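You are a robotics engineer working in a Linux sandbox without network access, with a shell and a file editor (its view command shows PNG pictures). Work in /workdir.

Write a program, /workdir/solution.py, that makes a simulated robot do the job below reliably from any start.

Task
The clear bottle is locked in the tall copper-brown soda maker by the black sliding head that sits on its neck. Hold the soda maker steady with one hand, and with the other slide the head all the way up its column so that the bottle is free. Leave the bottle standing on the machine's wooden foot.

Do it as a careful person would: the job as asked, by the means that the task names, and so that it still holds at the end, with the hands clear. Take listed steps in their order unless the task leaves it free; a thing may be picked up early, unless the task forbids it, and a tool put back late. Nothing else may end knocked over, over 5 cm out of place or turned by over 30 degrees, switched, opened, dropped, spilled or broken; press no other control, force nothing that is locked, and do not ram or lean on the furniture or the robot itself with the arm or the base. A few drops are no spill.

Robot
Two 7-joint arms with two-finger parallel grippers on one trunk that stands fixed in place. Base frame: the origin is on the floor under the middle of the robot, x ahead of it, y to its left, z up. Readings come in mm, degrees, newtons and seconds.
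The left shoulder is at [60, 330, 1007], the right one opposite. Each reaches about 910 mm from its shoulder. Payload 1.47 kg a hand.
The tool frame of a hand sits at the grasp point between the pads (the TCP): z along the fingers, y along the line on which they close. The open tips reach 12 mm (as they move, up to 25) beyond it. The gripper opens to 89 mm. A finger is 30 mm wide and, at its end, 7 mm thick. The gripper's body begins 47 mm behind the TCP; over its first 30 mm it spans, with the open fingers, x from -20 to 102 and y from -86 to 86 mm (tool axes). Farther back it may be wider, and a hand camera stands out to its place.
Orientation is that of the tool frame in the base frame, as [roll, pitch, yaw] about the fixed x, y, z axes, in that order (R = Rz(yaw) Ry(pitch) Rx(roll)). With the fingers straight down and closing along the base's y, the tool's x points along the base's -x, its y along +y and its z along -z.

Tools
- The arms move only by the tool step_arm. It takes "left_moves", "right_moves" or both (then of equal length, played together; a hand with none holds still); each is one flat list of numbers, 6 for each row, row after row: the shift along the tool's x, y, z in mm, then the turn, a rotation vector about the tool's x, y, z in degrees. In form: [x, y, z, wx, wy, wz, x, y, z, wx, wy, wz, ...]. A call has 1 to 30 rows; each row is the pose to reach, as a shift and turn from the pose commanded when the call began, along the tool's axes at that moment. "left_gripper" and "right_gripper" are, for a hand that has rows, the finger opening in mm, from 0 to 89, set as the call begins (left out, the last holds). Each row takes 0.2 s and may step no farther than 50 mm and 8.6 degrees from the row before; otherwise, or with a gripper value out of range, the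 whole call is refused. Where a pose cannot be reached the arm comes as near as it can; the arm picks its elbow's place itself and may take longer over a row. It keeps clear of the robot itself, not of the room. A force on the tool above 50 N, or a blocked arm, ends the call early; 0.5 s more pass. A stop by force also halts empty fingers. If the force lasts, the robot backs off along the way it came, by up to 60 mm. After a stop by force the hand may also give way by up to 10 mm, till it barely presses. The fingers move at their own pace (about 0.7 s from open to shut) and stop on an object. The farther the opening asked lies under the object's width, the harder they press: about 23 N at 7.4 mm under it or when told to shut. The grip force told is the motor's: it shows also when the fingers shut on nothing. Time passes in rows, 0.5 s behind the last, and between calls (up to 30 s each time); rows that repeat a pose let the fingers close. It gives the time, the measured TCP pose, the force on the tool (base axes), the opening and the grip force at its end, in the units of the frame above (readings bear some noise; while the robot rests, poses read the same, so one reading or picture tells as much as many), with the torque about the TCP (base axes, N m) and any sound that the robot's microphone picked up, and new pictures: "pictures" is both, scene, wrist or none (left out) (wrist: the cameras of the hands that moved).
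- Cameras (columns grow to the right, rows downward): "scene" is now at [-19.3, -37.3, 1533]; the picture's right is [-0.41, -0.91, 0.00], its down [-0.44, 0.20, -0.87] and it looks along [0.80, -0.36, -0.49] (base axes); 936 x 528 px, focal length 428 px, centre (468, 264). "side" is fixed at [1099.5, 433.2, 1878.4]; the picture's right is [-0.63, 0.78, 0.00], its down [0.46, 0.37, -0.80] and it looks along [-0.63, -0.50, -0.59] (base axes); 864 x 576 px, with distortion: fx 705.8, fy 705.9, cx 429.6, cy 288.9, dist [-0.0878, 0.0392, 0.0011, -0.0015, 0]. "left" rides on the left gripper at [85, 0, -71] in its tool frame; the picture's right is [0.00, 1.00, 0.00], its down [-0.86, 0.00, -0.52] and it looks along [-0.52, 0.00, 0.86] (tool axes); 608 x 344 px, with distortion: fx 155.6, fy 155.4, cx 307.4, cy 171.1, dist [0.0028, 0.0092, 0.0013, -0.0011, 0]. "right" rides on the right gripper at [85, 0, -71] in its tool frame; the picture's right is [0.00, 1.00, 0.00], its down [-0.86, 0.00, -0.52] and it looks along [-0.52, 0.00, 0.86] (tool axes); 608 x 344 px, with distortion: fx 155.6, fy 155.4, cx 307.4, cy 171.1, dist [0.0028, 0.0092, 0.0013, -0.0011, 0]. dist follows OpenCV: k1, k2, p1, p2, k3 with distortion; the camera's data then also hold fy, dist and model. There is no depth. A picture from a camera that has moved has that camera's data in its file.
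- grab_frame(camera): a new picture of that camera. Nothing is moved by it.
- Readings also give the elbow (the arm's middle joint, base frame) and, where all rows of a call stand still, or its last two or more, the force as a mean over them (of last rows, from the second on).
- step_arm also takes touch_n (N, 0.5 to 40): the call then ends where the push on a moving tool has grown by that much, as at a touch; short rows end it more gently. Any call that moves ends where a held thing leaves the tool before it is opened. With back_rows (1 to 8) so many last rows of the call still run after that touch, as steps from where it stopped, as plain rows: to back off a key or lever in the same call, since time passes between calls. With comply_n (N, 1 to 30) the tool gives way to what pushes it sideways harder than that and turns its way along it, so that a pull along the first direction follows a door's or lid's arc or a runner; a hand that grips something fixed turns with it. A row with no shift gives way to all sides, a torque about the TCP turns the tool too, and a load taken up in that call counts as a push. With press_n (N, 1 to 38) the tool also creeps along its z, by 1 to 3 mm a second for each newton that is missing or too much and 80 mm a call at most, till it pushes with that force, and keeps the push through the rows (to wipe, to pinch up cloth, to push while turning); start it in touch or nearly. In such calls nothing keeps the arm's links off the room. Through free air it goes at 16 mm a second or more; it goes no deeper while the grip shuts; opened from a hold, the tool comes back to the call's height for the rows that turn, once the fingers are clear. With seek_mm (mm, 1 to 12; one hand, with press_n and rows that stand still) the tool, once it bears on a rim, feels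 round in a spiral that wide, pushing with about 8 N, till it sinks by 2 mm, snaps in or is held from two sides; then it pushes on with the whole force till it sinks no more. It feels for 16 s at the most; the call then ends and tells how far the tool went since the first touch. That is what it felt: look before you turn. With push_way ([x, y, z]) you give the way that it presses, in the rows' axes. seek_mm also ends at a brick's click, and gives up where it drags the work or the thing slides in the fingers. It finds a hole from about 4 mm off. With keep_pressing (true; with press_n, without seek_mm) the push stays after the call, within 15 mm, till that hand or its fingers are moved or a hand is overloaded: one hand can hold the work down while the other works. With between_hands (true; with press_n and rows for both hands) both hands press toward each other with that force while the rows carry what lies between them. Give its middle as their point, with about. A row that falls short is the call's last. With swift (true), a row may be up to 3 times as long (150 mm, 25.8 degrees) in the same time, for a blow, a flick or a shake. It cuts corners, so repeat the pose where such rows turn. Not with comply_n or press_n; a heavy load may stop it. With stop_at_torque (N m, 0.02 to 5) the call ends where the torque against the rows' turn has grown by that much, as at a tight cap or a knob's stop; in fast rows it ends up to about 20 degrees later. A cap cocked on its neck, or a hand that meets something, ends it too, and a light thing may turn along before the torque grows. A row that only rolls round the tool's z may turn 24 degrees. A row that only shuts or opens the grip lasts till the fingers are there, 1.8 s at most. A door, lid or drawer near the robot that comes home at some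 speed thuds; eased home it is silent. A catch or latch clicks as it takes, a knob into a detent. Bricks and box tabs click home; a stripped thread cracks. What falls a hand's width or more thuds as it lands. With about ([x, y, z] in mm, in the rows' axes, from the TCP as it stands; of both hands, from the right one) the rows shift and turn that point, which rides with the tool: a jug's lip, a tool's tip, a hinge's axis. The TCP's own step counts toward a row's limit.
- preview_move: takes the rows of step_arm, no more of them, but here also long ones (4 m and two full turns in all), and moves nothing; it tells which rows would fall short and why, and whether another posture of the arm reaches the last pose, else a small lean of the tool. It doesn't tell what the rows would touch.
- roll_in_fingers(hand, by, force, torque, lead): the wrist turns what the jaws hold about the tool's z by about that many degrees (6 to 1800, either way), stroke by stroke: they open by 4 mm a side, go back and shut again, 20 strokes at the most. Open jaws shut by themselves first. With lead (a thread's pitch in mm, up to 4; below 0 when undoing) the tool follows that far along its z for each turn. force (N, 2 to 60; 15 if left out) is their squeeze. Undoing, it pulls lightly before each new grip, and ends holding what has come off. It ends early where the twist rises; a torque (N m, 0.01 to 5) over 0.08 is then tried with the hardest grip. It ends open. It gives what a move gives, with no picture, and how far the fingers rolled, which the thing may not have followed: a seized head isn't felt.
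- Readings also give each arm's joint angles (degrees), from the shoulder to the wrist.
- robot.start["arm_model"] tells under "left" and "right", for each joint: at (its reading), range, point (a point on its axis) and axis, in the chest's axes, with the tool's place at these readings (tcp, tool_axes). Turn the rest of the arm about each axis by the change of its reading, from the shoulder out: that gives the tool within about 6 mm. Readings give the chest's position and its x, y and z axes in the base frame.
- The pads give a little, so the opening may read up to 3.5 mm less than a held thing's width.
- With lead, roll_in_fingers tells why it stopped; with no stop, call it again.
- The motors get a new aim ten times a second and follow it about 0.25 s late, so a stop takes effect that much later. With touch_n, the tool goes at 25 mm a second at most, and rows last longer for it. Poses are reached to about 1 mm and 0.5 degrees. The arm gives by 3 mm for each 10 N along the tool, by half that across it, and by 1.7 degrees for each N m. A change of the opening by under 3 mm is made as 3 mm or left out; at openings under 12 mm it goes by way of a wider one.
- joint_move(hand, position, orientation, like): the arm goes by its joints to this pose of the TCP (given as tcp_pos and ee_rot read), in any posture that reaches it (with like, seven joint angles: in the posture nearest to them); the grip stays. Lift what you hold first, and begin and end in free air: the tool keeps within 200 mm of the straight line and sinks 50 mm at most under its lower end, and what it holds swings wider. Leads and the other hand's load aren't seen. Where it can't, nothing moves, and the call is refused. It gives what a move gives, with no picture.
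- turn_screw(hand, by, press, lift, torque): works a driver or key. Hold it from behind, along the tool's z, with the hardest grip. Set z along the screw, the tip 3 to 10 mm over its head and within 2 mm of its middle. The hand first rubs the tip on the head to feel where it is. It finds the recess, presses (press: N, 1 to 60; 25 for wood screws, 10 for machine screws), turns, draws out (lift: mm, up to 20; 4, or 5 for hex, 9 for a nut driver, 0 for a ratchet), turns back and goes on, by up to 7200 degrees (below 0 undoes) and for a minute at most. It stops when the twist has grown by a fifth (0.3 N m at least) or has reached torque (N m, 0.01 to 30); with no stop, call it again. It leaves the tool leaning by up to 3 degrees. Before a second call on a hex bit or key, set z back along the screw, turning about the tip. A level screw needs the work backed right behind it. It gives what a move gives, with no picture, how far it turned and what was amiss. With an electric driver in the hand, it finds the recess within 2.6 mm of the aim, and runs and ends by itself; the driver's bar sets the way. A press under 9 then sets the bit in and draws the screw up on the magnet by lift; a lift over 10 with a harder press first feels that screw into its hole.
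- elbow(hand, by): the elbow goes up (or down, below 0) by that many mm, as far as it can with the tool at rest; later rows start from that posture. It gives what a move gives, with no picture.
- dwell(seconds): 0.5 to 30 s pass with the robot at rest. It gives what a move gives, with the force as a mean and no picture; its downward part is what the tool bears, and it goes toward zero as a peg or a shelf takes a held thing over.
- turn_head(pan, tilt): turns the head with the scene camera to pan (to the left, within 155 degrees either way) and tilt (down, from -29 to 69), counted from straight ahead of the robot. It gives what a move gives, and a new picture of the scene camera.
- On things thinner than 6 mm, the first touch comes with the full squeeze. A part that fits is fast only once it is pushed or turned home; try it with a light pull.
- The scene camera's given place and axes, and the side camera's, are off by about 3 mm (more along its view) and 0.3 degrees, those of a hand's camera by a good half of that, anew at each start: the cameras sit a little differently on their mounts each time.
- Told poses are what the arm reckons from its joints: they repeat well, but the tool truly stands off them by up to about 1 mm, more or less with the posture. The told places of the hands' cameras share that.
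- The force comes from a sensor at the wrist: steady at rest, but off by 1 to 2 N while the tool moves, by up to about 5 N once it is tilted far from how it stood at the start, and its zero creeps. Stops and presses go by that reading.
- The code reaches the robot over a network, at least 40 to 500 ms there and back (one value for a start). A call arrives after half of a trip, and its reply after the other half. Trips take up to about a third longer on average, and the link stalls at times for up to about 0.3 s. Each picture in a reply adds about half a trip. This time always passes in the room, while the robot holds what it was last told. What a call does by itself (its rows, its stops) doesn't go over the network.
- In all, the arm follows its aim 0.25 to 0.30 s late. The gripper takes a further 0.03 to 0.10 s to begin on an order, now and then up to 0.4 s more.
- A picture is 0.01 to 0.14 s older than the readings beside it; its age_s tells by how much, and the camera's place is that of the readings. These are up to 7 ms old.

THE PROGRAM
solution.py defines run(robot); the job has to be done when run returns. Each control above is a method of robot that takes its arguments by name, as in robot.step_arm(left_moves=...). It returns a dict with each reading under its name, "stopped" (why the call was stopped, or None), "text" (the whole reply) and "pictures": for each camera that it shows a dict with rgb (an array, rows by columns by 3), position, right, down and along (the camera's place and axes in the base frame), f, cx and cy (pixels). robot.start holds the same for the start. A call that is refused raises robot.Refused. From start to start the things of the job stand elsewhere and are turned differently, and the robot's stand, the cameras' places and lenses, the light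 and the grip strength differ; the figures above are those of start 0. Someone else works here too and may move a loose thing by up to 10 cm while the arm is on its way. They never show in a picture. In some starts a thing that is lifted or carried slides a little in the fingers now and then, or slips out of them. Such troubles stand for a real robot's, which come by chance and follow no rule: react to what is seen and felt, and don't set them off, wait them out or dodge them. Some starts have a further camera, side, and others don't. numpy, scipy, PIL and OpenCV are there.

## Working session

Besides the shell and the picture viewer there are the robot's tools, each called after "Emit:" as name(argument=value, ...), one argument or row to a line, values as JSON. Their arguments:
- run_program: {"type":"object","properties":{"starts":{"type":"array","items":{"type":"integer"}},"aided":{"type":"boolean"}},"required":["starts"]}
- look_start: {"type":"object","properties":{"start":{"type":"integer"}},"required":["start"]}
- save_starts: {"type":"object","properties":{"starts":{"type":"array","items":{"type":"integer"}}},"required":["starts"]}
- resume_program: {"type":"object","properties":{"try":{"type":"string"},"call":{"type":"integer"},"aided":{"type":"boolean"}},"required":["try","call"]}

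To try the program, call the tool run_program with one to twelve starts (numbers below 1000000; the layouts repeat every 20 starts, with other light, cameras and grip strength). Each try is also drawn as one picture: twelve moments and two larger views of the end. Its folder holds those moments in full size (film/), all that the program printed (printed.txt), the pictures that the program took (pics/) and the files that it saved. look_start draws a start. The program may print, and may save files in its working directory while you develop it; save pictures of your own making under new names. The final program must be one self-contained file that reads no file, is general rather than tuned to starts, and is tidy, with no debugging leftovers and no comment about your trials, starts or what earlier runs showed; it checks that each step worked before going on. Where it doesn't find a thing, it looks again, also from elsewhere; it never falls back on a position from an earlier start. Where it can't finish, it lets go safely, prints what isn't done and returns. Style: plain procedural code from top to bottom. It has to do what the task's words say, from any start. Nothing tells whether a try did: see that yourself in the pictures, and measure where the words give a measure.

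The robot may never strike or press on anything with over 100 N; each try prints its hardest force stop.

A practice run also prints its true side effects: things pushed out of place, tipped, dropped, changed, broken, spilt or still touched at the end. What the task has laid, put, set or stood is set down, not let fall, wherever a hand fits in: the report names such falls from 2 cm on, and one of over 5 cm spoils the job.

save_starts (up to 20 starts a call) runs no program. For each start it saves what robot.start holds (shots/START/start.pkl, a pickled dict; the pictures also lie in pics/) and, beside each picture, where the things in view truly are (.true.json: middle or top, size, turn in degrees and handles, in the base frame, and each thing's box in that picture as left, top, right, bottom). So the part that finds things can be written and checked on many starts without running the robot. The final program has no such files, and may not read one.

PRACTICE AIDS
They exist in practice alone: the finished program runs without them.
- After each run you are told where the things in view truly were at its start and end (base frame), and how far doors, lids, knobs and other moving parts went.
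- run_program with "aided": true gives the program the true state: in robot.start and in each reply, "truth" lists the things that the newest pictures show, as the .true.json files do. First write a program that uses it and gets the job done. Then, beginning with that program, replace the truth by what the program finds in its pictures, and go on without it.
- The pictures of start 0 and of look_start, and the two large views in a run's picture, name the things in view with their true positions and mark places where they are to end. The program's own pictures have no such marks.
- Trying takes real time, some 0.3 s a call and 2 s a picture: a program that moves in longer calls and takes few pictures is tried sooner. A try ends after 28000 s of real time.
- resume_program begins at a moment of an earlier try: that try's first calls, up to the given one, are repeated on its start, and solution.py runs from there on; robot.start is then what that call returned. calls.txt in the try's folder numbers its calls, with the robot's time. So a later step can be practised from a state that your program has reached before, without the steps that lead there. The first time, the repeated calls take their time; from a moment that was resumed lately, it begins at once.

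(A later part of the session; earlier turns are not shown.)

```bash
cd /workdir && cat parts/b_arm.py && cat parts/z_dev.py
```

```text
# ---------------------------------------------------------------- the arms' kinematics

def arm_model(start, hand):
    model = start["arm_model"][hand]
    origin, axes = np.array(start["chest position"]), np.array(start["chest axes"])
    return {"at": np.radians(model["at"]), "range": np.radians(model["range"]),
            "point": np.array(model["point"]) @ axes + origin, "axis": unit(np.array(model["axis"]) @ axes),
            "tcp": np.array(model["tcp"]) @ axes + origin,
            "tool": Rotation.from_matrix((np.array(model["tool_axes"]) @ axes).T).as_matrix()}


def forward(arm, q):
    """For postures q (n x 7): the tool's place and axes, and each joint's point and axis."""
    turn, shift, points, axes = np.tile(np.eye(3), (len(q), 1, 1)), np.zeros((len(q), 3)), [], []
    for i in range(7):
        points.append(turn @ arm["point"][i] + shift)
        axes.append(turn @ arm["axis"][i])
        cross = np.cross(np.eye(3), arm["axis"][i])
        angle = (q[:, i] - arm["at"][i])[:, None, None]
        turn = turn @ (np.eye(3) + np.sin(angle) * cross + (1 - np.cos(angle)) * (cross @ cross))
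        shift = points[-1] - turn @ arm["point"][i]
    return turn @ arm["tcp"] + shift, turn @ arm["tool"], np.stack(points, 1), np.stack(axes, 1)


def inverse(arm, position, turn, q, steps):
    """Bring the postures q to the tool poses by the least motion, as the arm does; also tells each one's miss."""
    low, high = arm["range"][:, 0] + 0.05, arm["range"][:, 1] - 0.05
    for left in range(steps, -1, -1):
        tcp, tool, points, axes = forward(arm, q)
        spin = Rotation.from_matrix(turn @ tool.transpose(0, 2, 1)).as_rotvec()
        error = np.hstack([position - tcp, 200 * spin])
        if not left:
            return q, np.linalg.norm(error, axis=1)
        slope = np.concatenate([np.cross(axes, tcp[:, None] - points), 200 * axes], axis=2)
        step = (slope @ np.linalg.solve(slope.transpose(0, 2, 1) @ slope + 60 * np.eye(6), error[..., None]))[..., 0]
        q = np.clip(q + step / np.maximum(1, np.abs(step).max(1, keepdims=True) / 0.5), low, high)


def arm_balls(arm, q):
    """Balls that enclose the arm and its hand: centres (n x m x 3) and radii (m)."""
    tcp, tool, point, axis = forward(arm, q)
    mirror = np.sign((arm["point"][3] - arm["point"][4]) @ arm["axis"][4])
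    up_arm, fork = mirror * axis[:, 4], mirror * axis[:, 5]
    balls = [(point[:, 1] + share * (point[:, 2] - point[:, 1]), 65) for share in (0.3, 0.6, 0.9)]
    balls += [(point[:, 3] + aside * axis[:, 3], 70) for aside in (-55, 55)]
    balls += [(point[:, 4] + back * up_arm, 55) for back in (130, 190, 250, 310)]
    balls += [(point[:, 4] + back * up_arm + 48 * fork, 44) for back in (0, 50, 100)]
    balls += [(point[:, 4], 46)]
    hand = [(0, 0, -250, 42), (0, 0, -200, 40), (0, 0, -155, 39), (0, 18, -115, 34), (0, -18, -115, 34),
            (0, 27, -70, 28), (0, -27, -70, 28), (0, 70, -62, 15), (0, -70, -62, 15), (88, 0, -80, 24),
            (0, 48, -25, 16), (0, -48, -25, 16), (0, 48, 5, 16), (0, -48, 5, 16)]
    balls += [(tcp + tool @ np.array(ball[:3], float), ball[3]) for ball in hand]
    return np.stack([ball[0] for ball in balls], 1), np.array([ball[1] for ball in balls], float)


def box_distance(points, low, high):
    out = np.maximum(np.asarray(low) - points, points - np.asarray(high))
    return np.linalg.norm(np.maximum(out, 0), axis=-1) + np.minimum(out.max(-1), 0)


def room_gap(balls):
    centres, radii = balls
    return np.min([(box_distance(centres, low, high) - radii).min(-1) for low, high in KEEP_OUT], axis=0)


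def machine_gap(balls, place):
    centres, radii = balls
    return (box_distance(to_machine(place, centres), (-95, -40, 0), (90, 40, COLUMN[3])) - radii).min(-1)


def ball_gap(balls, others):
    """For each posture's balls, their distance from the other balls (the same for all, or a set for each)."""
    (centres, radii), (other_centres, other_radii) = balls, others
    square = ((centres ** 2).sum(-1)[..., None] + (other_centres ** 2).sum(-1)[:, None]
              - 2 * centres @ other_centres.transpose(0, 2, 1))
    return (np.sqrt(np.maximum(square, 0)) - radii[:, None] - other_radii).min((1, 2))


def own_gap(balls):
    """The distance of the hand from its own upper arm."""
    centres, radii = balls
    return ball_gap((centres[:, 13:], radii[13:]), (centres[:, :5], radii[:5]))


# ---------------------------------------------------------------- choosing the grips

def hold_pose(place, slant, back=0.0):
    """The hand at the column, coming from `slant` off the machine's front, camera on top."""
    z = -np.cos(HOLD_TILT) * level(place[3] + slant) - np.sin(HOLD_TILT) * UP
    x = unit(UP - z * z[2])
    short = np.interp(abs(slant), np.radians((70, 85)), HOLD_SHORT)
    return to_base(place, (COLUMN[0], 0, HOLD_HEIGHT)) - (short + back) * z, np.column_stack([x, np.cross(z, x), z])


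def tab_pose(place, slant, roll, back=0.0):
    """The hand at the tab, one finger over it and one under it, camera to the side given by `roll`."""
    z = -level(place[3] + slant)
    y = roll * UP
    tips = (HEAD[1] + TIP_GAP + 15 * abs(np.sin(slant)), 0, (TAB[3] + TAB[4]) / 2 + place[4])
    return to_base(place, tips) - (TIP + back) * z, np.column_stack([np.cross(y, z), y, z])


def lack(value, wanted):
    return np.maximum(0, 1 - value / wanted) ** 2


def hold_options(place, hand):
    """The ways of taking the column, each with its price and the tool's poses from the standoff on."""
    options = []
    for degrees, price in ((70, 2.0), (75, 0.9), (82, 0.3), (90, 0.0), (100, 0.0), (112, 0.1), (125, 0.2)):
        for standoff, extra in HOLD_STANDOFFS:
            slant = np.radians(degrees if hand == "right" else -degrees)
            options.append({"price": price + extra, "slant": slant, "standoff": standoff,
                            "poses": [hold_pose(place, slant, back) for back in np.linspace(standoff, 0, 4)]})
    return options


def tab_options(place):
    """The ways of taking the tab, each with its price and the tool's poses in, up and out again."""
    options = []
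    for degrees, roll, (standoff, extra) in itertools.product(range(-36, 37, 12), (1, -1), TAB_STANDOFFS):
        slant = np.radians(degrees)
        stages = ((place[4], standoff), (place[4], standoff / 2), (place[4], 0), ((place[4] + TRAVEL) / 2, 0),
                  (TRAVEL + 10, 0), (TRAVEL, standoff))
        options.append({"price": (degrees / 20) ** 2 + extra, "slant": slant, "roll": roll, "standoff": standoff,
                        "poses": [tab_pose(np.r_[place[:4], rise], slant, roll, back) for rise, back in stages]})
    return options


def follow(arm, q, positions, turns, steps):
    """The postures that the arm takes from q on while its tool is led through the poses, and the worst miss."""
    course, worst = [q], np.zeros(len(q))
    for k in range(1, positions.shape[1]):
        q, miss = inverse(arm, positions[:, k], turns[:, k], q, steps)
        course.append(q)
        worst = np.maximum(worst, miss)
    return np.stack(course, 1), worst


def measure(arm, course, others, place):
    """For each posture of each course: its gaps, its reach to spare, its joints' margin and its elbow's height."""
    q = course.reshape(-1, 7)
    balls, points = arm_balls(arm, q), forward(arm, q)[2]
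    full = np.linalg.norm(np.diff(arm["point"][[1, 3, 4]], axis=0), axis=1).sum()
    values = {"room": room_gap(balls), "machine": machine_gap(balls, place), "other": ball_gap(balls, others),
              "own": own_gap(balls), "spare": full - np.linalg.norm(points[:, 4] - points[:, 1], axis=-1),
              "margin": np.minimum(q - arm["range"][:, 0], arm["range"][:, 1] - q).min(1),
              "elbow": points[:, 3, 2] - (points[:, 1, 2] + points[:, 4, 2]) / 2}
    return {name: value.reshape(course.shape[:2]) for name, value in values.items()}


def work_cost(arm, q, positions, turns, others, place):
    """How badly the postures q at the first pose serve for the work through the poses; and their courses."""
    course, miss = follow(arm, q, positions, turns, 6)
    least = {name: value.min(1) for name, value in measure(arm, course, others, place).items()}
    cost = (3 * lack(least["room"], 25) + 5 * lack(least["other"], 60) + 3 * lack(least["own"], 50)
            + 6 * lack(least["spare"], 50) + 6 * lack(least["margin"], 0.5) + lack(least["elbow"], 120))
    return np.where((miss < 1.5) & (least["room"] > -8) & (least["other"] > 0), cost, np.inf), course


def way_cost(arm, course, others, place):
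    """How badly the courses serve as ways: long, cramped, or nearer to things than at their ends."""
    values = measure(arm, course, others, place)
    ramp = 6 * np.arange(course.shape[1]) - 6
    short = np.zeros(len(course))
    for name, wanted, weight in (("room", 45, 1), ("machine", 110, 0.5), ("other", 70, 1), ("own", 50, 1)):
        gap = values[name]
        needed = np.minimum(wanted, np.minimum(gap[:, :1] + ramp, gap[:, -1:] + ramp[::-1]))
        short = np.maximum(short, weight * (needed - gap).max(1))
    strides = np.abs(np.diff(course, axis=1)).max(2)
    cost = ((short / 12) ** 2 + 3 * lack(values["margin"][:, 3:].min(1), 0.3) + 2 * lack(values["spare"].min(1), 40)
            + 0.2 * strides.sum(1) + 2 * (strides ** 2).sum(1))
    return np.where(short < 25, cost, np.inf)


def choose_way(arms, reading, hand, options, place, seed, later=()):
    """The best of the options that the hand can carry out, with a clear way to its first pose; or None.

    At its work the arm also leaves room for the postures that the other arm is to take `later`.
    Ways are drawn as bent curves in joint space. Only their tool poses can be commanded, and the arm picks
    its elbow's place itself, so each is judged by the postures that the arm would really take along it.
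    """
    arm, now, rng = arms[hand], joints(reading, hand), np.random.default_rng(seed)
    centres, radii = arm_balls(arms[OTHER[hand]], np.array([joints(reading, OTHER[hand]), *later]))
    others, all_others = (centres[:1], radii), (centres.reshape(1, -1, 3), np.tile(radii, len(centres)))
    positions, turns = (np.array([[pose[i] for pose in option["poses"]] for option in options]) for i in (0, 1))
    prices = np.array([option["price"] for option in options])

    which = np.arange(1200) % len(options)
    seeds = now + (rng.uniform(*arm["range"].T, (len(which), 7)) - now) * rng.random((len(which), 1))
    goals, miss = inverse(arm, positions[which, 0], turns[which, 0], seeds, 30)
    cost = work_cost(arm, goals, positions[which], turns[which], all_others, place)[0] + prices[which]
    odds = (miss < 1) * np.exp(-cost / 3 - 0.05 * ((goals - now) ** 2).sum(1))
    if not odds.any():
        return None
    drawn = rng.choice(len(goals), 600, p=odds / odds.sum())
    goals, which = goals[drawn, None], which[drawn]
    bends = rng.normal(size=(len(drawn), 2, 7)) * np.linspace(0, 0.9, len(drawn))[:, None, None]

    share = np.linspace(0, 1, WAY_STEPS + 1)[:, None]
    shapes = np.hstack([np.sin(np.pi * share), np.sin(2 * np.pi * share) / 4])
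    best = None
    for _ in range(3):
        curves = now + share * (goals - now) + shapes @ bends
        tcp, tool = forward(arm, curves.reshape(-1, 7))[:2]
        tcp, tool = tcp.reshape(len(curves), -1, 3), tool.reshape(len(curves), -1, 3, 3)
        course, miss = follow(arm, curves[:, 0], tcp, tool, 2)
        cost, work = work_cost(arm, course[:, -1], positions[which], turns[which], all_others, place)
        cost += way_cost(arm, course, others, place) + prices[which] + np.where(miss < 8, miss / 4, np.inf)
        order = np.argsort(cost)
        if cost[order[0]] < (best["cost"] if best else np.inf):
            i = order[0]
            best = {**options[which[i]], "cost": cost[i], "way": (tcp[i], tool[i]), "course": course[i], "work": work[i]}
        drawn = order[np.arange(250) % 16]
        goals, which, bends = goals[drawn], which[drawn], bends[drawn] + 0.2 * rng.normal(size=(len(drawn), 2, 7))
    return best


def choose_hold(arms, reading, place):
    """The hand that takes the column and its plan, such that the other hand is left a good way to the tab."""
    best = (np.inf, None, None)
    for hand, lifter in OTHER.items():
        lift = None
        for seed in range(4):
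            hold = choose_way(arms, reading, hand, hold_options(place, hand), place, seed, lift["work"] if lift else ())
            if hold and hold["cost"] > best[0]:
                break
            holding = {**reading, hand + "_joint angles": np.degrees(hold["work"][-1])} if hold else None
            lift = choose_way(arms, holding, lifter, tab_options(place), place, seed) if hold else None
            if lift and hold["cost"] + lift["cost"] < best[0]:
                best = (hold["cost"] + lift["cost"], hand, hold)
            if lift and lift["cost"] < 3.5:
                break
    if not best[1]:
        raise Unfinished("the hands cannot reach both the column and the tab")
    return best[1:]


# ======== development wrapper
import pickle,time
np.set_printoptions(linewidth=200,suppress=True,precision=1)
LOG=[];TRUTH={};DETAIL=[]
import builtins
def print(*a):
    DETAIL.append(' '.join(map(str,a)))
    if str(a[0]).startswith(('Done','Not')): builtins.print(*a)
def tplace():
    m=TRUTH['soda maker'];a=np.radians(m['yaw']-90)
    return np.array([m['centre'][0],m['centre'][1],910,a%(2*np.pi),152-TRUTH['soda maker head']['now']])
def perr(p):
    if not TRUTH: return p
    T=tplace();e=p-T;return np.r_[e[:3]@machine_axes(T),np.degrees((e[3]+np.pi)%(2*np.pi)-np.pi),e[4]]
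class Spy:
    def __init__(s,r): s.r=r;s.start=r.start;s.Refused=r.Refused
    def __getattr__(s,n):
        f=getattr(s.r,n)
        def g(**k):
            r=f(**k);LOG.append((n,k,r))
            TRUTH.update({t['name']:t for t in r.get('truth',[])})
            m=TRUTH.get('soda maker',{})
            if n=='step_arm' and not r['pictures']:
                print('  t%.0f'%r['clock'],*['%s%s F%s M%s w%.0f'%(h[0],np.round(r[h+'_tcp_pos'],1).tolist(),np.round(r[h+'_contact_force']).astype(int).tolist(),np.round(r[h+'_moment'],1).tolist(),r[h+'_gripper_width']) for h in OTHER if h+'_moves' in k],[int(v) for v in m.get('centre',[])],m.get('tilt'),TRUTH.get('soda maker head',{}).get('now'),(r['stopped'] or '')[:90],[l for l in r['text'].split('\n') if 'sound' in l or 'short' in l] or '')
            return r
        return g
def wrap(name,after):
    f=globals()[name]
    def g(*a,**k):
        o=f(*a,**k);after(o,*a);return o
    globals()[name]=g
def ms(views,p): return ' '.join('%.2f/%d'%match([v],p) for v in views)
wrap('look',lambda o,*a:print('look',a[2],perr(o[1]),ms(o[2],o[1])))
wrap('look_closely',lambda o,*a:print('close',perr(o[1])))
wrap('search',lambda o,*a:print('SEARCH',perr(o),ms(a[0],o)))
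wrap('find_rise',lambda o,*a:print('rise %.1f'%o[4],perr(o),ms(a[0],o),'bottle',['%.2f/%d'%match([v],o,parts=(FLASK,)) for v in a[0]]))
wrap('slide_up',lambda o,*a:print('slide',o))
def _tr(o,robot,arms,r,hand,plan,*a):
    meant, real = arm_balls(arms[hand], np.array([plan["course"][-1], joints(o[0], hand)]))[0]
    print('travel',hand,'cost %.1f slant %d'%(plan['cost'],np.degrees(plan['slant']).round()),plan.get('roll'),plan.get('standoff'),'arrived',o[2],'dev %.0f'%np.linalg.norm(real-meant,axis=1).max())
wrap('travel',_tr)
_run=run
def run(robot):
    TRUTH.update({t['name']:t for t in robot.start.get('truth',[])})
    try: _run(Spy(robot))
    finally: open('detail.txt','w').write('\n'.join(DETAIL)+'\n');pickle.dump((robot.start,LOG),open('log.pkl','wb'))
```

```bash
cd /workdir && cat parts/c_see.py && cat summ2.py && cat lift.py && ls runs
```

```text
# ---------------------------------------------------------------- seeing the machine

def project(camera, points):
    """Columns and rows of points in a picture; what is not in front of the lens lands far outside."""
    seen = (points - camera["position"]) @ np.column_stack([camera["right"], camera["down"], camera["along"]])
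    depth = np.maximum(seen[..., 2], 0.3 * np.linalg.norm(seen, axis=-1))
    x, y = seen[..., 0] / depth, seen[..., 1] / depth
    k1, k2, p1, p2, k3 = camera.get("dist", np.zeros(5))
    square = x * x + y * y
    gain = 1 + square * (k1 + square * (k2 + square * k3))
    x, y = x * gain + 2 * p1 * x * y + p2 * (square + 2 * x * x), y * gain + p1 * (square + 2 * y * y) + 2 * p2 * x * y
    pixels = np.stack([camera["cx"] + camera["f"] * x, camera["cy"] + camera.get("fy", camera["f"]) * y], -1) - 0.5
    return np.where((seen[..., 2] < depth)[..., None], -1e4, pixels)


def sample(image, pixels):
    """The picture's values at pixels (n x m x 2); zero outside it."""
    return cv2.remap(image, pixels.astype(np.float32), None, cv2.INTER_LINEAR)


def edge_map(colour, blur):
    """For each pixel, the edge's strength and the doubled angle of its normal, as a vector."""
    smooth = cv2.GaussianBlur(colour, (0, 0), blur)
    down, right = (slope * (blur + 1) for slope in np.gradient(smooth, axis=(0, 1)))
    doubled = np.stack([(right ** 2 - down ** 2).sum(2), (2 * right * down).sum(2)], 2)
    energy = (right ** 2 + down ** 2).sum(2, keepdims=True)
    return (doubled / (energy + 0.003) * (energy / (energy + 0.15)) ** 0.5).astype(np.float32)


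def make_view(arms, reading, name):
    """A picture with its camera, its colour and edge maps, and the parts of the robot that may hide things."""
    view = dict(reading["pictures"][name])
    red, green, blue = np.log(view["rgb"].astype(np.float32) + 14).transpose(2, 0, 1)
    view["colour"] = np.stack([(red + green + blue) / 3, 3 * (red - green), green - blue], 2)
    view["edges"] = {blur: edge_map(view["colour"], blur) for blur in BLURS}
    balls = [arm_balls(arms[hand], joints(reading, hand)[None]) for hand in OTHER]
    centres, radii = np.vstack([ball[0][0] for ball in balls]), np.concatenate([ball[1] for ball in balls])
    apart = np.linalg.norm(centres - view["position"], axis=1) > radii + 10
    view["robot"] = centres[apart], radii[apart]
    rows, columns = view["rgb"].shape[:2]
    view["limit"] = (columns - 4, view["cy"] + FINGERS_BEGIN * view["f"] if name in OTHER else rows - 4)
    return view


def in_sight(view, points):
    """Which points lie in the picture and are not behind the robot."""
    pixels = project(view, points)
    inside = ((pixels > 3) & (pixels < view["limit"])).all(-1)
    centres, radii = view["robot"][0] - view["position"], view["robot"][1]
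    rays = points - view["position"]
    along = np.clip(unit(rays) @ centres.T, 0, np.linalg.norm(rays, axis=-1, keepdims=True))
    miss = (centres ** 2).sum(1) + along ** 2 - 2 * along * (unit(rays) @ centres.T)
    return inside & (miss > radii ** 2).all(-1)


def machine_depth(points, rise):
    """How deep points (machine axes) lie inside the machine; below zero outside it."""
    depths = []
    for (u0, u1, v, w0, w1, rounding), lift in ((FOOT, 0), (HEAD, rise), (TAB, rise)):
        low, high = np.array([u0, -v, w0 + lift]) + rounding, np.array([u1, v, w1 + lift]) - rounding
        depths.append(rounding - box_distance(points, low, high))
    for (u, radius, w0, w1, rounding), lift in ((COLUMN, 0), (COLLAR, rise), (BUTTON, rise), (BOTTLE, 0)):
        section = np.stack([np.hypot(points[..., 0] - u, points[..., 1]), points[..., 2] - lift], -1)
        depth = rounding - box_distance(section, (-radius, w0 - rounding), (radius - rounding, w1 - rounding))
        depths.append(np.minimum(depth, section[..., 1] - w0))
    return np.max(depths, axis=0)


def machine_rods():
    """The machine's edges as rods: rows of point, direction, radius, and the number of the part."""
    rods = []

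    def rod(start, end, radii, spacing, part):
        start, end = np.array(start, float), np.array(end, float)
        count = max(1, round(np.linalg.norm(end - start) / spacing))
        for share in (np.arange(count) + 0.5) / count:
            rods.append([*(start + share * (end - start)), *unit(end - start), np.interp(share, (0, 1), radii), part])

    def ring(u, radius, w, thickness, spacing, part):
        for angle in np.linspace(0, 2 * np.pi, round(2 * np.pi * (radius + thickness) / spacing), endpoint=False):
            rods.append([*(radius * level(angle) + (u, 0, w)), *level(angle + np.pi / 2), thickness, part])

    for (u0, u1, v, w0, w1, r), spacing, part in ((FOOT, 12, STAND), (HEAD, 5, SLIDER), (TAB, 5, SLIDER)):
        corners = [(u, side, w) for u in (u0 + r, u1 - r) for side in (r - v, v - r) for w in (w0 + r, w1 - r)]
        for i, bit in ((i, bit) for i in range(8) for bit in (1, 2, 4) if not i & bit):
            rod(corners[i], corners[i + bit], (r, r), spacing, part)
    for (u, radius, w0, w1, r), spacing, part in ((COLUMN, 9, STAND), (COLLAR, 6, SLIDER), (BUTTON, 4, SLIDER)):
        rod((u, 0, w0), (u, 0, w1 - r), (radius, radius), spacing, part)
        ring(u, radius, w0, 0, spacing, part)
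        ring(u, radius - r, w1 - r, r, spacing * 0.7, part)
    u, radius, w0, w1, _ = BOTTLE
    rod((u, 0, w0), (u, 0, w1), (radius, radius), 8, FLASK)
    rod((u, 0, w1), (u, 0, NECK[1]), (radius, NECK[0]), 8, FLASK)
    return np.array(rods)


def outline(view, place):
    """The machine's visible edges: points (machine axes), doubled normals in the picture, weights, parts."""
    rods = np.repeat(machine_rods(), 2, axis=0)
    rods[1::2, 6] *= -1
    rods = rods[(rods[:, 6] != 0) | (np.arange(len(rods)) % 2 == 0)]
    direction, radius, part = rods[:, 3:6], rods[:, 6:7], rods[:, 7]
    middle = rods[:, :3] + np.outer(part == SLIDER, UP * place[4])
    eye = to_machine(place, view["position"])
    aside = np.cross(direction, eye - middle)
    distance = np.linalg.norm(aside, axis=1, keepdims=True) + 1e-6
    sine = np.clip(radius / distance, -1, 1)
    points = middle + radius * (np.sqrt(1 - sine ** 2) * aside + sine * np.cross(aside, direction)) / distance
    rays = points[:, None] + unit(eye - points)[:, None] * np.r_[0, np.geomspace(2, 220, 22)][:, None]
    shown = (machine_depth(rays, place[4]).max(1) < 0.6) & in_sight(view, to_base(place, points))
    points, direction, part = points[shown], direction[shown], part[shown]
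    run = project(view, to_base(place, points + direction)) - project(view, to_base(place, points))
    angle = 2 * np.arctan2(run[:, 0], -run[:, 1])
    weight = np.linalg.norm(np.cross(direction, unit(eye - points)), axis=1)
    return points, np.stack([np.cos(angle), np.sin(angle)], 1), weight, part


def agreement(view, edges, place, places, blur):
    """For each of the places near `place`, how well each point of the outline lies on an edge of the picture."""
    points, normals, weight, part = edges
    if not len(points):
        return np.zeros((len(places), 0))
    cos, sin = np.cos(places[:, 3:4]), np.sin(places[:, 3:4])
    u, v, w = points.T
    moved = np.stack([u * cos - v * sin, u * sin + v * cos, w + (places[:, 4:5] - place[4]) * (part == SLIDER)], -1)
    return (sample(view["edges"][blur], project(view, moved + places[:, None, :3])) * normals).sum(-1) * weight


def match(views, place, blur=BLURS[1], parts=(STAND, SLIDER, FLASK)):
    """The mean agreement of these parts' outline with the pictures, and how much of that outline is in sight."""
    total = seen = 0.0
    for view in views:
        edges = outline(view, place)
        chosen = np.isin(edges[3], parts)
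        total += agreement(view, edges, place, place[None], blur)[0, chosen].sum()
        seen += edges[2][chosen].sum()
    return total / (seen + 10), seen


def fit(views, place, spread, blurs=BLURS):
    """The place near the given one at which the outline agrees best with the pictures."""
    rng, spread = np.random.default_rng(0), np.array(spread, float)
    for blur in blurs:
        anchor, outlines = place, [outline(view, place) for view in views]
        shape = np.diag(spread)
        for _ in range(7):
            steps = rng.normal(size=(160, len(shape))) @ shape
            places = place + steps
            score = sum(agreement(view, edges, anchor, places, blur).sum(1) for view, edges in zip(views, outlines))
            best = steps[np.argsort(0.3 * (places[:, 2] - COUNTER) ** 2 - score)[:16]]
            place, shape = place + best.mean(0), (best - 0.5 * best.mean(0)) / 3.6
        spread = spread / 2.5
    return place


def find_columns(view, count=4):
    """Spots on the counter at which the picture shows an upright red-brown post as wide as the column."""
    spots = np.stack(np.meshgrid(np.arange(450, 1060, 12.0), np.arange(-700, 600, 5.0), [COUNTER]), -1).reshape(-1, 1, 3)
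    heights = np.linspace(COLUMN[2] + 40, COLUMN[3] - 20, 16)
    axis = spots + heights[:, None] * UP
    across = COLUMN[1] * unit(np.cross(UP, spots - view["position"]))
    redness = cv2.GaussianBlur(view["colour"][..., 1], (0, 0), 1.2)

    def read(points):
        return sample(redness, project(view, points))

    inner = np.max([read(axis + share * across) for share in (-0.6, 0, 0.6)], axis=0)
    steps = [np.maximum(read(axis + 0.7 * side * across), inner - 0.3) - read(axis + 1.3 * side * across) for side in (-1, 1)]
    contrast = np.clip(np.min(steps, axis=0), -0.2, 0.5) * in_sight(view, axis)
    top = np.clip(read(axis[:, -1:]) - read(axis[:, -1:] + 36 * UP), -0.2, 0.5)[:, 0]
    score = contrast @ np.where(heights > BUTTON[3], 1.0, 0.4) + 1.5 * top * in_sight(view, axis[:, -1])
    spots, found = spots[:, 0], []
    for _ in range(count):
        found.append(spots[np.argmax(score)])
        score[np.linalg.norm(spots - found[-1], axis=1) < 45] = -np.inf
    return found


def evidence(views, place, blur=BLURS[1], parts=(STAND, SLIDER, FLASK)):
    """How much more of the outline agrees with the pictures than would by chance."""
    mean, seen = match(views, place, blur, parts)
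    return (mean - 0.2) * seen


def search(views, rise):
    """The machine's place in the pictures, without a guess."""
    places = []
    for view in views:
        guesses = []
        for column in find_columns(view):
            toward = unit((column - view["position"]) * (1, 1, 0))
            shifts = np.array([[*(deep * toward + wide * np.cross(UP, toward)), 0, 0]
                               for deep in np.arange(-36, 37, 9) for wide in (-4, 0, 4)])
            for facing in np.radians(np.arange(0, 360, 12)):
                place = np.r_[column - COLUMN[0] * level(facing), facing, rise]
                edges = outline(view, place)
                score = agreement(view, edges, place, place + shifts, BLURS[0]).sum(1) - 0.1 * edges[2].sum()
                guesses.append((score.max(), place + shifts[np.argmax(score)]))
        guesses.sort(key=lambda guess: -guess[0])
        places += [fit(views, place, (8, 8, 3, 0.12, 0)) for _, place in guesses[:6]]
    return max(places, key=lambda place: evidence(views, place))


def find_rise(views, place):
    """The same place, with the head as high as the pictures show it."""
    places = [np.r_[place[:4], rise] for rise in np.arange(0, TRAVEL + 5, 4)]
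    place = max(places, key=lambda place: evidence(views, place, BLURS[0], (SLIDER,)))
    return fit(views, place, (2, 2, 0, 0.02, 4))


def convincing(views, place):
    """Whether enough of the machine is in sight and agrees with the pictures."""
    mean, seen = match(views, place)
    return seen > ENOUGH and mean > AGREES
import sys,pickle,re,numpy as np
for run in sys.argv[1:]:
    start,LOG=pickle.load(open(run+'/log.pkl','rb'));D=open(run+'/detail.txt').read().split('\n')
    ms=[t for n,k,r in LOG for t in r.get('truth',[]) if t['name']=='soda maker']
    F=max(np.linalg.norm(r[h+'_contact_force']) for n,k,r in LOG for h in('left','right'))
    out=[run.split('/')[-1],'calls %d'%len(LOG),'Fmax %.0f'%F]
    if ms: out+=['tilt %d'%max(m['tilt'] for m in ms),'shift %.0f'%max(np.linalg.norm(np.subtract(m['centre'],ms[0]['centre'])) for m in ms),'turn %d'%max(abs(m['yaw']-ms[0]['yaw']) for m in ms)]
    print(*out,'searches',sum(l.startswith('SEARCH') for l in D),[r['stopped'][:60] for n,k,r in LOG if r['stopped']],[l for n,k,r in LOG for l in r['text'].split('\n') if 'sound' in l or 'short' in l][:3])
    looks=[re.findall(r'(-?\d\.\d\d)/(\d+)',l) for l in D if l.startswith('look')]
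    print('   min agree %.2f'%min(sum(float(a)*int(b) for a,b in x)/max(1,sum(int(b) for a,b in x)) for x in looks),*[re.sub(r' +',' ',l.replace('travel ','').replace('arrived ','').replace('np.float64','').replace('np.True_','T')) +' |' for l in D if l.startswith(('travel','close','slide'))])
    print('  ',*[re.sub(r' +',' ',l.replace("'",''))+' |' for l in D if l.startswith(('rise','Not'))])
import sys,pickle
exec(open('parts/a_head.py').read()+open('parts/b_arm.py').read())
np.set_printoptions(linewidth=250,suppress=True,precision=1)
run=sys.argv[1];N=int(sys.argv[2])
start,LOG=pickle.load(open(f'runs/{run}/log.pkl','rb'));arms={h:arm_model(start,h) for h in OTHER}
shut=[(i,h) for i,(n,k,r) in enumerate(LOG) for h in OTHER if k.get(h+'_gripper')==0]
i0,L=shut[1];p0,R0=tool_pose(LOG[i0][2],L);q0=joints(LOG[i0][2],L);cmd=0
print(run,L,np.degrees(q0))
for n,k,r in LOG[i0-1:i0+N]:
    p,R=tool_pose(r,L);q=joints(r,L);tcp,tool,pts,ax=forward(arms[L],q[None]);F=np.array(r[L+'_contact_force'])
    cmd+=(R@np.array(k.get(L+'_moves',[0]*6)[-6:-3]))[2]
    arm_=np.cross(ax[0],tcp[0]-pts[0])
    print('cmd %.1f dz %.1f'%(cmd,p[2]-p0[2]),'rot',Rotation.from_matrix(R@R0.T).as_rotvec(degrees=True),'F',F,'dq',np.degrees(q-q0),'tau',arm_@F/1000,(r['stopped'] or '')[:48])
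002_start15
003_start14
004_start17
004_start3
004_start5
004_start9
005_start9
006_start17
006_start3
006_start7
006_start9
009_start14
009_start17
010_start14
010_start17
011_start0
011_start11
011_start12
011_start57
011_start7
011_start9
```

```bash
cd /workdir && python lift.py 011_start7 14; python lift.py 011_start12 16; grep -n "t[0-9]" runs/011_start7/detail.txt | sed -n 8,26p
```

```text
011_start7 right [  35.4  -36.5  -15.4  146.1 -146.9   27.4   50.3]
cmd -0.4 dz -4.5 rot [-0.4  0.6 -0. ] F [-1.3  0.  -0.7] dq [-0.2  0.2  0.   0.2  0.2 -0.5 -0.4] tau [ 0.2  0.1  0.1  0.6  0.  -0.3 -0. ] 
cmd -0.4 dz 0.0 rot [0. 0. 0.] F [-1.7 -0.2  3.6] dq [0. 0. 0. 0. 0. 0. 0.] tau [ 0.1 -1.9  0.5 -1.9 -0.1  0.6  0. ] 
cmd -0.4 dz 0.0 rot [ 0.  -0.1  0. ] F [-1.5 -1.1  3.4] dq [ 0.1  0.   0.   0.  -0.1  0.   0.1] tau [-0.3 -1.8  0.1 -1.9 -0.1  0.7  0. ] 
cmd 6.6 dz 0.2 rot [-0.1  0.6 -0. ] F [-0.2 -0.3 -8.7] dq [-0.3  0.   0.2 -0.3  0.9 -1.  -0.8] tau [-0.1  3.9 -0.9  5.2  0.2 -1.6 -0. ] 
cmd 13.6 dz 0.7 rot [-0.2  1.3 -0.1] F [ -0.1  -1.2 -19.2] dq [-1.   0.   0.7 -0.7  2.5 -2.  -2.1] tau [-0.5  8.5 -2.1 11.3  0.5 -3.3 -0. ] 
cmd 20.6 dz 0.7 rot [-0.3  1.7 -0.1] F [ -0.5  -1.7 -22. ] dq [-1.3  0.   1.  -0.9  3.4 -2.5 -2.8] tau [-0.7  9.7 -2.5 13.   0.6 -3.8 -0. ] 
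cmd 27.6 dz 1.8 rot [-0.5  2.2 -0.3] F [  0.3  -1.9 -21.9] dq [-1.9 -0.1  1.5 -1.1  4.8 -3.2 -4. ] tau [-0.9  9.8 -2.6 12.9  0.5 -3.5 -0. ] 
cmd 77.6 dz 39.3 rot [-0.8  3.2 -0.3] F [  0.   -0.1 -11.2] dq [ -7.4  -0.2   5.2  -6.3  13.4 -10.5 -11.6] tau [-0.   5.2 -0.6  6.7 -0.  -1.7 -0. ] stopped in row 12 (right hand): the arm was bloc
cmd 127.5 dz 48.8 rot [-1.9  6.7 -0.5] F [ 0.6  0.1 -9.6] dq [-13.9   0.7   8.8  -8.9  25.1 -16.8 -22. ] tau [-0.   4.6 -0.2  5.7 -0.2 -1.  -0. ] stopped in row 12 (right hand): the arm was bloc
cmd 177.4 dz 66.4 rot [-3.  10.1 -0.7] F [  2.3   0.1 -10.3] dq [-25.6   1.1  15.3 -10.3  47.3 -24.9 -42.1] tau [-0.3  5.3  0.1  6.  -0.6 -0.1 -0. ] stopped in row 12 (right hand): the arm was bloc
cmd 227.3 dz 74.6 rot [-4.2 13.9 -0.8] F [ 2.3 -1.  -9.3] dq [-18.8   0.5  11.3  -8.4  72.8 -20.4 -69.6] tau [-0.8  4.9 -0.8  5.5 -0.4  1.2 -0. ] stopped in row 12 (right hand): the arm was bloc
cmd 277.2 dz 81.6 rot [-5.4 17.6 -1. ] F [ 2.1  0.4 -8.8] dq [ -9.8   0.2   7.1 -10.   84.4 -12.5 -82.8] tau [-0.1  4.6 -0.5  5.2 -0.1  1.3 -0. ] stopped in row 12 (right hand): the arm was bloc
cmd 327.1 dz 87.5 rot [-6.6 21.4 -1.1] F [ 3.   0.4 -8.5] dq [ -4.3   0.6   5.1 -12.9  92.2  -5.6 -91.3] tau [-0.2  4.6 -0.9  5.   0.1  1.4 -0. ] stopped in row 12 (right hand): the arm was bloc
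cmd 376.9 dz 93.3 rot [-7.7 25.2 -1.4] F [ 4.2  0.  -9.6] dq [ -0.6   1.6   4.3 -16.4  98.5   0.9 -97.3] tau [-0.6  5.3 -1.6  5.5  0.2  1.8 -0. ] stopped in row 12 (right hand): the arm was bloc
cmd 426.7 dz 98.4 rot [-8.8 29.2 -1.7] F [ 3.8 -0.9 -9.3] dq [   2.     3.3    3.8  -20.7  103.7    7.2 -102.4] tau [-1.   4.9 -2.1  5.3  0.3  1.9 -0. ] stopped in row 11 (right hand): the arm was bloc
011_start12 right [-26.9 -15.2  23.7 132.  116.9  56.8 -33.9]
cmd -2.2 dz -1.1 rot [-0.3  0.   0.1] F [-3.3 -2.2 -1.4] dq [ 0.  -0.1  0.   0.  -0.2  0.  -0.1] tau [-0.8  0.3 -0.7  1.3 -0.3 -0.3  0. ] 
cmd -2.2 dz 0.0 rot [0. 0. 0.] F [-2.4 -3.9 -0.5] dq [0. 0. 0. 0. 0. 0. 0.] tau [-1.8  0.2 -1.9  0.8  0.  -0.6 -0. ] 
cmd -2.2 dz 0.0 rot [-0.   0.  -0.1] F [-1.  -2.7  0.2] dq [ 0.   0.   0.   0.   0.2 -0.2 -0.1] tau [-1.3 -0.  -1.4  0.1  0.1 -0.4 -0. ] 
cmd 4.8 dz 0.3 rot [-0.3  0.4 -0.1] F [ -0.8  -3.8 -16.2] dq [ 0.1 -0.2  0.  -0.2 -0.4 -0.6  0.7] tau [-1.9  7.  -0.5  9.2 -2.  -2.9  0. ] 
cmd 11.8 dz 2.8 rot [-0.6  0.9 -0.3] F [ -0.5  -1.1 -23.2] dq [ 0.2 -0.7  0.1 -0.4 -1.1 -1.3  1.7] tau [-0.5  9.8  1.7 12.9 -3.1 -3.2  0. ] 
cmd 18.8 dz 13.8 rot [-0.4  0.7 -0.1] F [ -2.5  -1.9 -22.4] dq [-2.2 -1.6  1.8 -1.2 -1.8 -0.7  3.7] tau [-0.7  8.9  1.6 12.7 -3.2 -2.9  0. ] 
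cmd 68.8 dz 63.6 rot [-0.2  0.6 -0.1] F [ -1.    0.8 -23.1] dq [-1.9 -3.9  0.7 -5.9 -5.9 -2.2 11.8] tau [ 0.6  9.2  3.3 12.8 -3.4 -1.9  0. ] 
cmd 118.8 dz 113.5 rot [-0.2  0.6  0. ] F [ -2.7   0.3 -23.2] dq [ -1.8  -4.7  -0.1 -11.7 -10.8  -3.4  19.8] tau [ 0.5  8.9  3.3 12.9 -3.5 -1.   0. ] 
cmd 151.3 dz 151.7 rot [-0.2  0.8 -0.2] F [ -0.7  -1.2 -23.1] dq [ -1.9  -4.7  -0.3 -16.6 -14.7  -4.7  26.1] tau [-0.6  9.5  2.2 13.  -3.4 -1.   0. ] 
cmd 153.8 dz 153.0 rot [-0.3  0.9 -0.2] F [ -1.1  -0.1 -25.4] dq [ -1.8  -4.7  -0.2 -16.9 -14.9  -4.8  26.3] tau [ 0.1 10.1  3.2 14.1 -3.7 -0.7  0. ] 
cmd 156.3 dz 153.1 rot [-0.3  0.9 -0.1] F [ -1.   -0.7 -25.4] dq [ -1.8  -4.6  -0.3 -17.  -15.2  -4.7  26.6] tau [-0.2 10.3  2.8 14.2 -3.7 -0.8  0. ] 
cmd 145.1 dz 152.1 rot [ 0.1  0.3 -0.3] F [ -2.4  -3.5 -15.4] dq [ -1.5  -5.   -0.7 -16.1 -13.8  -4.5  25.3] tau [-1.6  6.2  0.   8.8 -2.2 -1.1  0. ] 
cmd 138.4 dz 151.7 rot [ 0.4 -0.1 -0.5] F [-4.  -4.6 -4.8] dq [ -1.3  -5.2  -0.7 -15.8 -13.1  -4.7  24.6] tau [-2.   1.6 -1.9  2.9 -0.7 -0.8  0. ] 
cmd 138.4 dz 145.4 rot [ 0.1 -0.1  0. ] F [-1.  -1.1 -2.3] dq [ -1.2  -4.9  -1.1 -15.2 -13.1  -4.   23.7] tau [-0.5  0.8 -0.3  1.3 -0.3 -0.2  0. ] 
cmd 138.4 dz 139.2 rot [ 0.1 -0.1 -0.1] F [-1.  -1.2 -2.4] dq [ -2.7 -16.8 -15.1  -3.2 -19.5  10.8  26.1] tau [-0.5  0.8 -0.3  1.3 -0.5 -0.2  0. ] 
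cmd 138.4 dz 139.3 rot [ 0.1 -0.1  0. ] F [-1.1 -1.2 -2.4] dq [ -2.7 -16.8 -15.2  -3.2 -19.5  10.8  26.1] tau [-0.5  0.8 -0.3  1.3 -0.5 -0.2  0. ] 
cmd 138.4 dz 139.2 rot [ 0.1 -0.1  0. ] F [-1.  -1.2 -2.3] dq [ -2.7 -16.8 -15.2  -3.2 -19.5  10.8  26.1] tau [-0.5  0.8 -0.3  1.2 -0.5 -0.2  0. ] 
15:  t52 r[273.0, -558.5, 1146.3] F[0, 0, -1] M[-0.0, -0.0, -0.0] w28 [609, -163, 1144] 0 152.0  
17:  t59 r[422.4, -289.7, 1199.9] F[-1, 0, -1] M[0.0, -0.1, 0.2] w28 [609, -163, 1144] 0 152.0  
18:  t60 r[404.1, -200.3, 1169.2] F[-1, 0, 0] M[0.0, -0.1, 0.1] w28 [609, -163, 1144] 0 152.0  
21:  t64 r[482.3, -197.3, 1165.1] F[-1, 0, -1] M[0.0, -0.1, 0.1] w28 [610, -163, 1144] 0 152.0  
24:  t68 r[514.3, -193.9, 1164.0] F[-1, 0, -1] M[0.0, -0.1, 0.1] w28 [610, -164, 1144] 0 152.0  
25:  t70 r[514.5, -193.3, 1168.5] F[-2, 0, 4] M[0.1, -0.0, 0.1] w10 [610, -164, 1144] 0 152.0  
26:  t72 l[667.0, -136.4, 1119.3] F[4, -2, 10] M[-0.3, 0.9, -0.0] w66 [610, -164, 1144] 0 152.0  
27:  t73 l[666.6, -136.4, 1119.0] F[2, 0, 13] M[-0.3, 1.1, 0.1] w67 r[514.2, -193.5, 1168.7] F[0, 0, -9] M[0.2, 0.0, 0.0] w10 [610, -164, 1144] 0 152.0  
28:  t75 l[666.5, -136.4, 1118.9] F[1, 1, 14] M[0.0, 1.2, -0.5] w67 r[513.7, -192.9, 1169.2] F[0, -1, -19] M[0.3, 0.2, 0.4] w10 [609, -163, 1144] 0 151.9  
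29:  t76 l[666.0, -136.6, 1118.6] F[4, 0, 18] M[-0.2, 1.1, -0.3] w67 r[513.0, -192.4, 1169.2] F[0, -2, -22] M[0.3, 0.1, -0.1] w10 [609, -163, 1144] 0 151.8  
30:  t78 l[664.8, -136.7, 1117.9] F[4, 0, 21] M[-0.1, 1.2, -0.4] w68 r[511.8, -191.7, 1170.3] F[0, -2, -22] M[0.4, 0.1, -0.1] w10 [608, -163, 1144] 0 151.0  
31:  t82 l[662.6, -136.6, 1118.2] F[-3, 2, 2] M[0.0, 0.6, -0.0] w68 r[510.2, -190.4, 1207.8] F[0, 0, -11] M[0.2, -0.3, 0.1] w10 [605, -162, 1145] 1 115.8 stopped in row 12 (right hand): the arm was blocked; the commanded pose is now the measure 
32:  t85 l[658.9, -138.1, 1119.0] F[-4, 1, 2] M[-0.2, 0.4, 0.2] w68 r[509.3, -188.6, 1217.3] F[1, 0, -10] M[0.1, -0.4, -0.2] w11 [602, -163, 1149] 3 115.1 stopped in row 12 (right hand): the arm was blocked; the commanded pose is now the measure 
33:  t89 l[655.1, -140.2, 1119.2] F[-4, 0, 2] M[-0.0, 0.6, -0.1] w68 r[510.0, -188.3, 1234.9] F[2, 0, -10] M[0.2, -0.3, -0.0] w11 [600, -164, 1153] 6 105.2 stopped in row 12 (right hand): the arm was blocked; the commanded pose is now the measure 
34:  t92 l[652.2, -142.0, 1119.3] F[-4, 2, 2] M[-0.0, 0.6, -0.2] w69 r[512.7, -188.1, 1243.1] F[2, -1, -9] M[0.2, -0.3, 0.2] w11 [598, -165, 1156] 8 105.0 stopped in row 12 (right hand): the arm was blocked; the commanded pose is now the measure 
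35:  t96 l[649.1, -143.6, 1119.0] F[-4, 0, 2] M[-0.0, 0.6, 0.0] w69 r[514.0, -187.4, 1250.1] F[2, 0, -9] M[0.1, -0.5, -0.1] w12 [597, -166, 1159] 11 104.8 stopped in row 12 (right hand): the arm was blocked; the commanded pose is now the measure 
36:  t100 l[645.8, -144.9, 1118.5] F[-5, 0, 2] M[-0.2, 0.7, 0.2] w69 r[515.7, -185.9, 1256.0] F[3, 0, -8] M[0.1, -0.4, -0.2] w12 [595, -166, 1161] 13 104.7 stopped in row 12 (right hand): the arm was blocked; the commanded pose is now the measure 
37:  t103 l[642.0, -145.8, 1117.8] F[-7, 1, 2] M[-0.0, 0.8, 0.1] w69 r[517.0, -183.9, 1261.8] F[4, 0, -10] M[0.3, -0.4, -0.3] w12 [592, -166, 1162] 15 104.6 stopped in row 12 (right hand): the arm was blocked; the commanded pose is now the measure 
38:  t107 l[639.2, -145.9, 1117.1] F[-6, 0, 1] M[0.0, 0.9, -0.3] w69 r[519.4, -181.9, 1266.9] F[4, -1, -9] M[0.5, -0.4, 0.1] w13 [591, -165, 1163] 18 104.4 stopped in row 11 (right hand): the arm was blocked; the commanded pose is now the measure 
```

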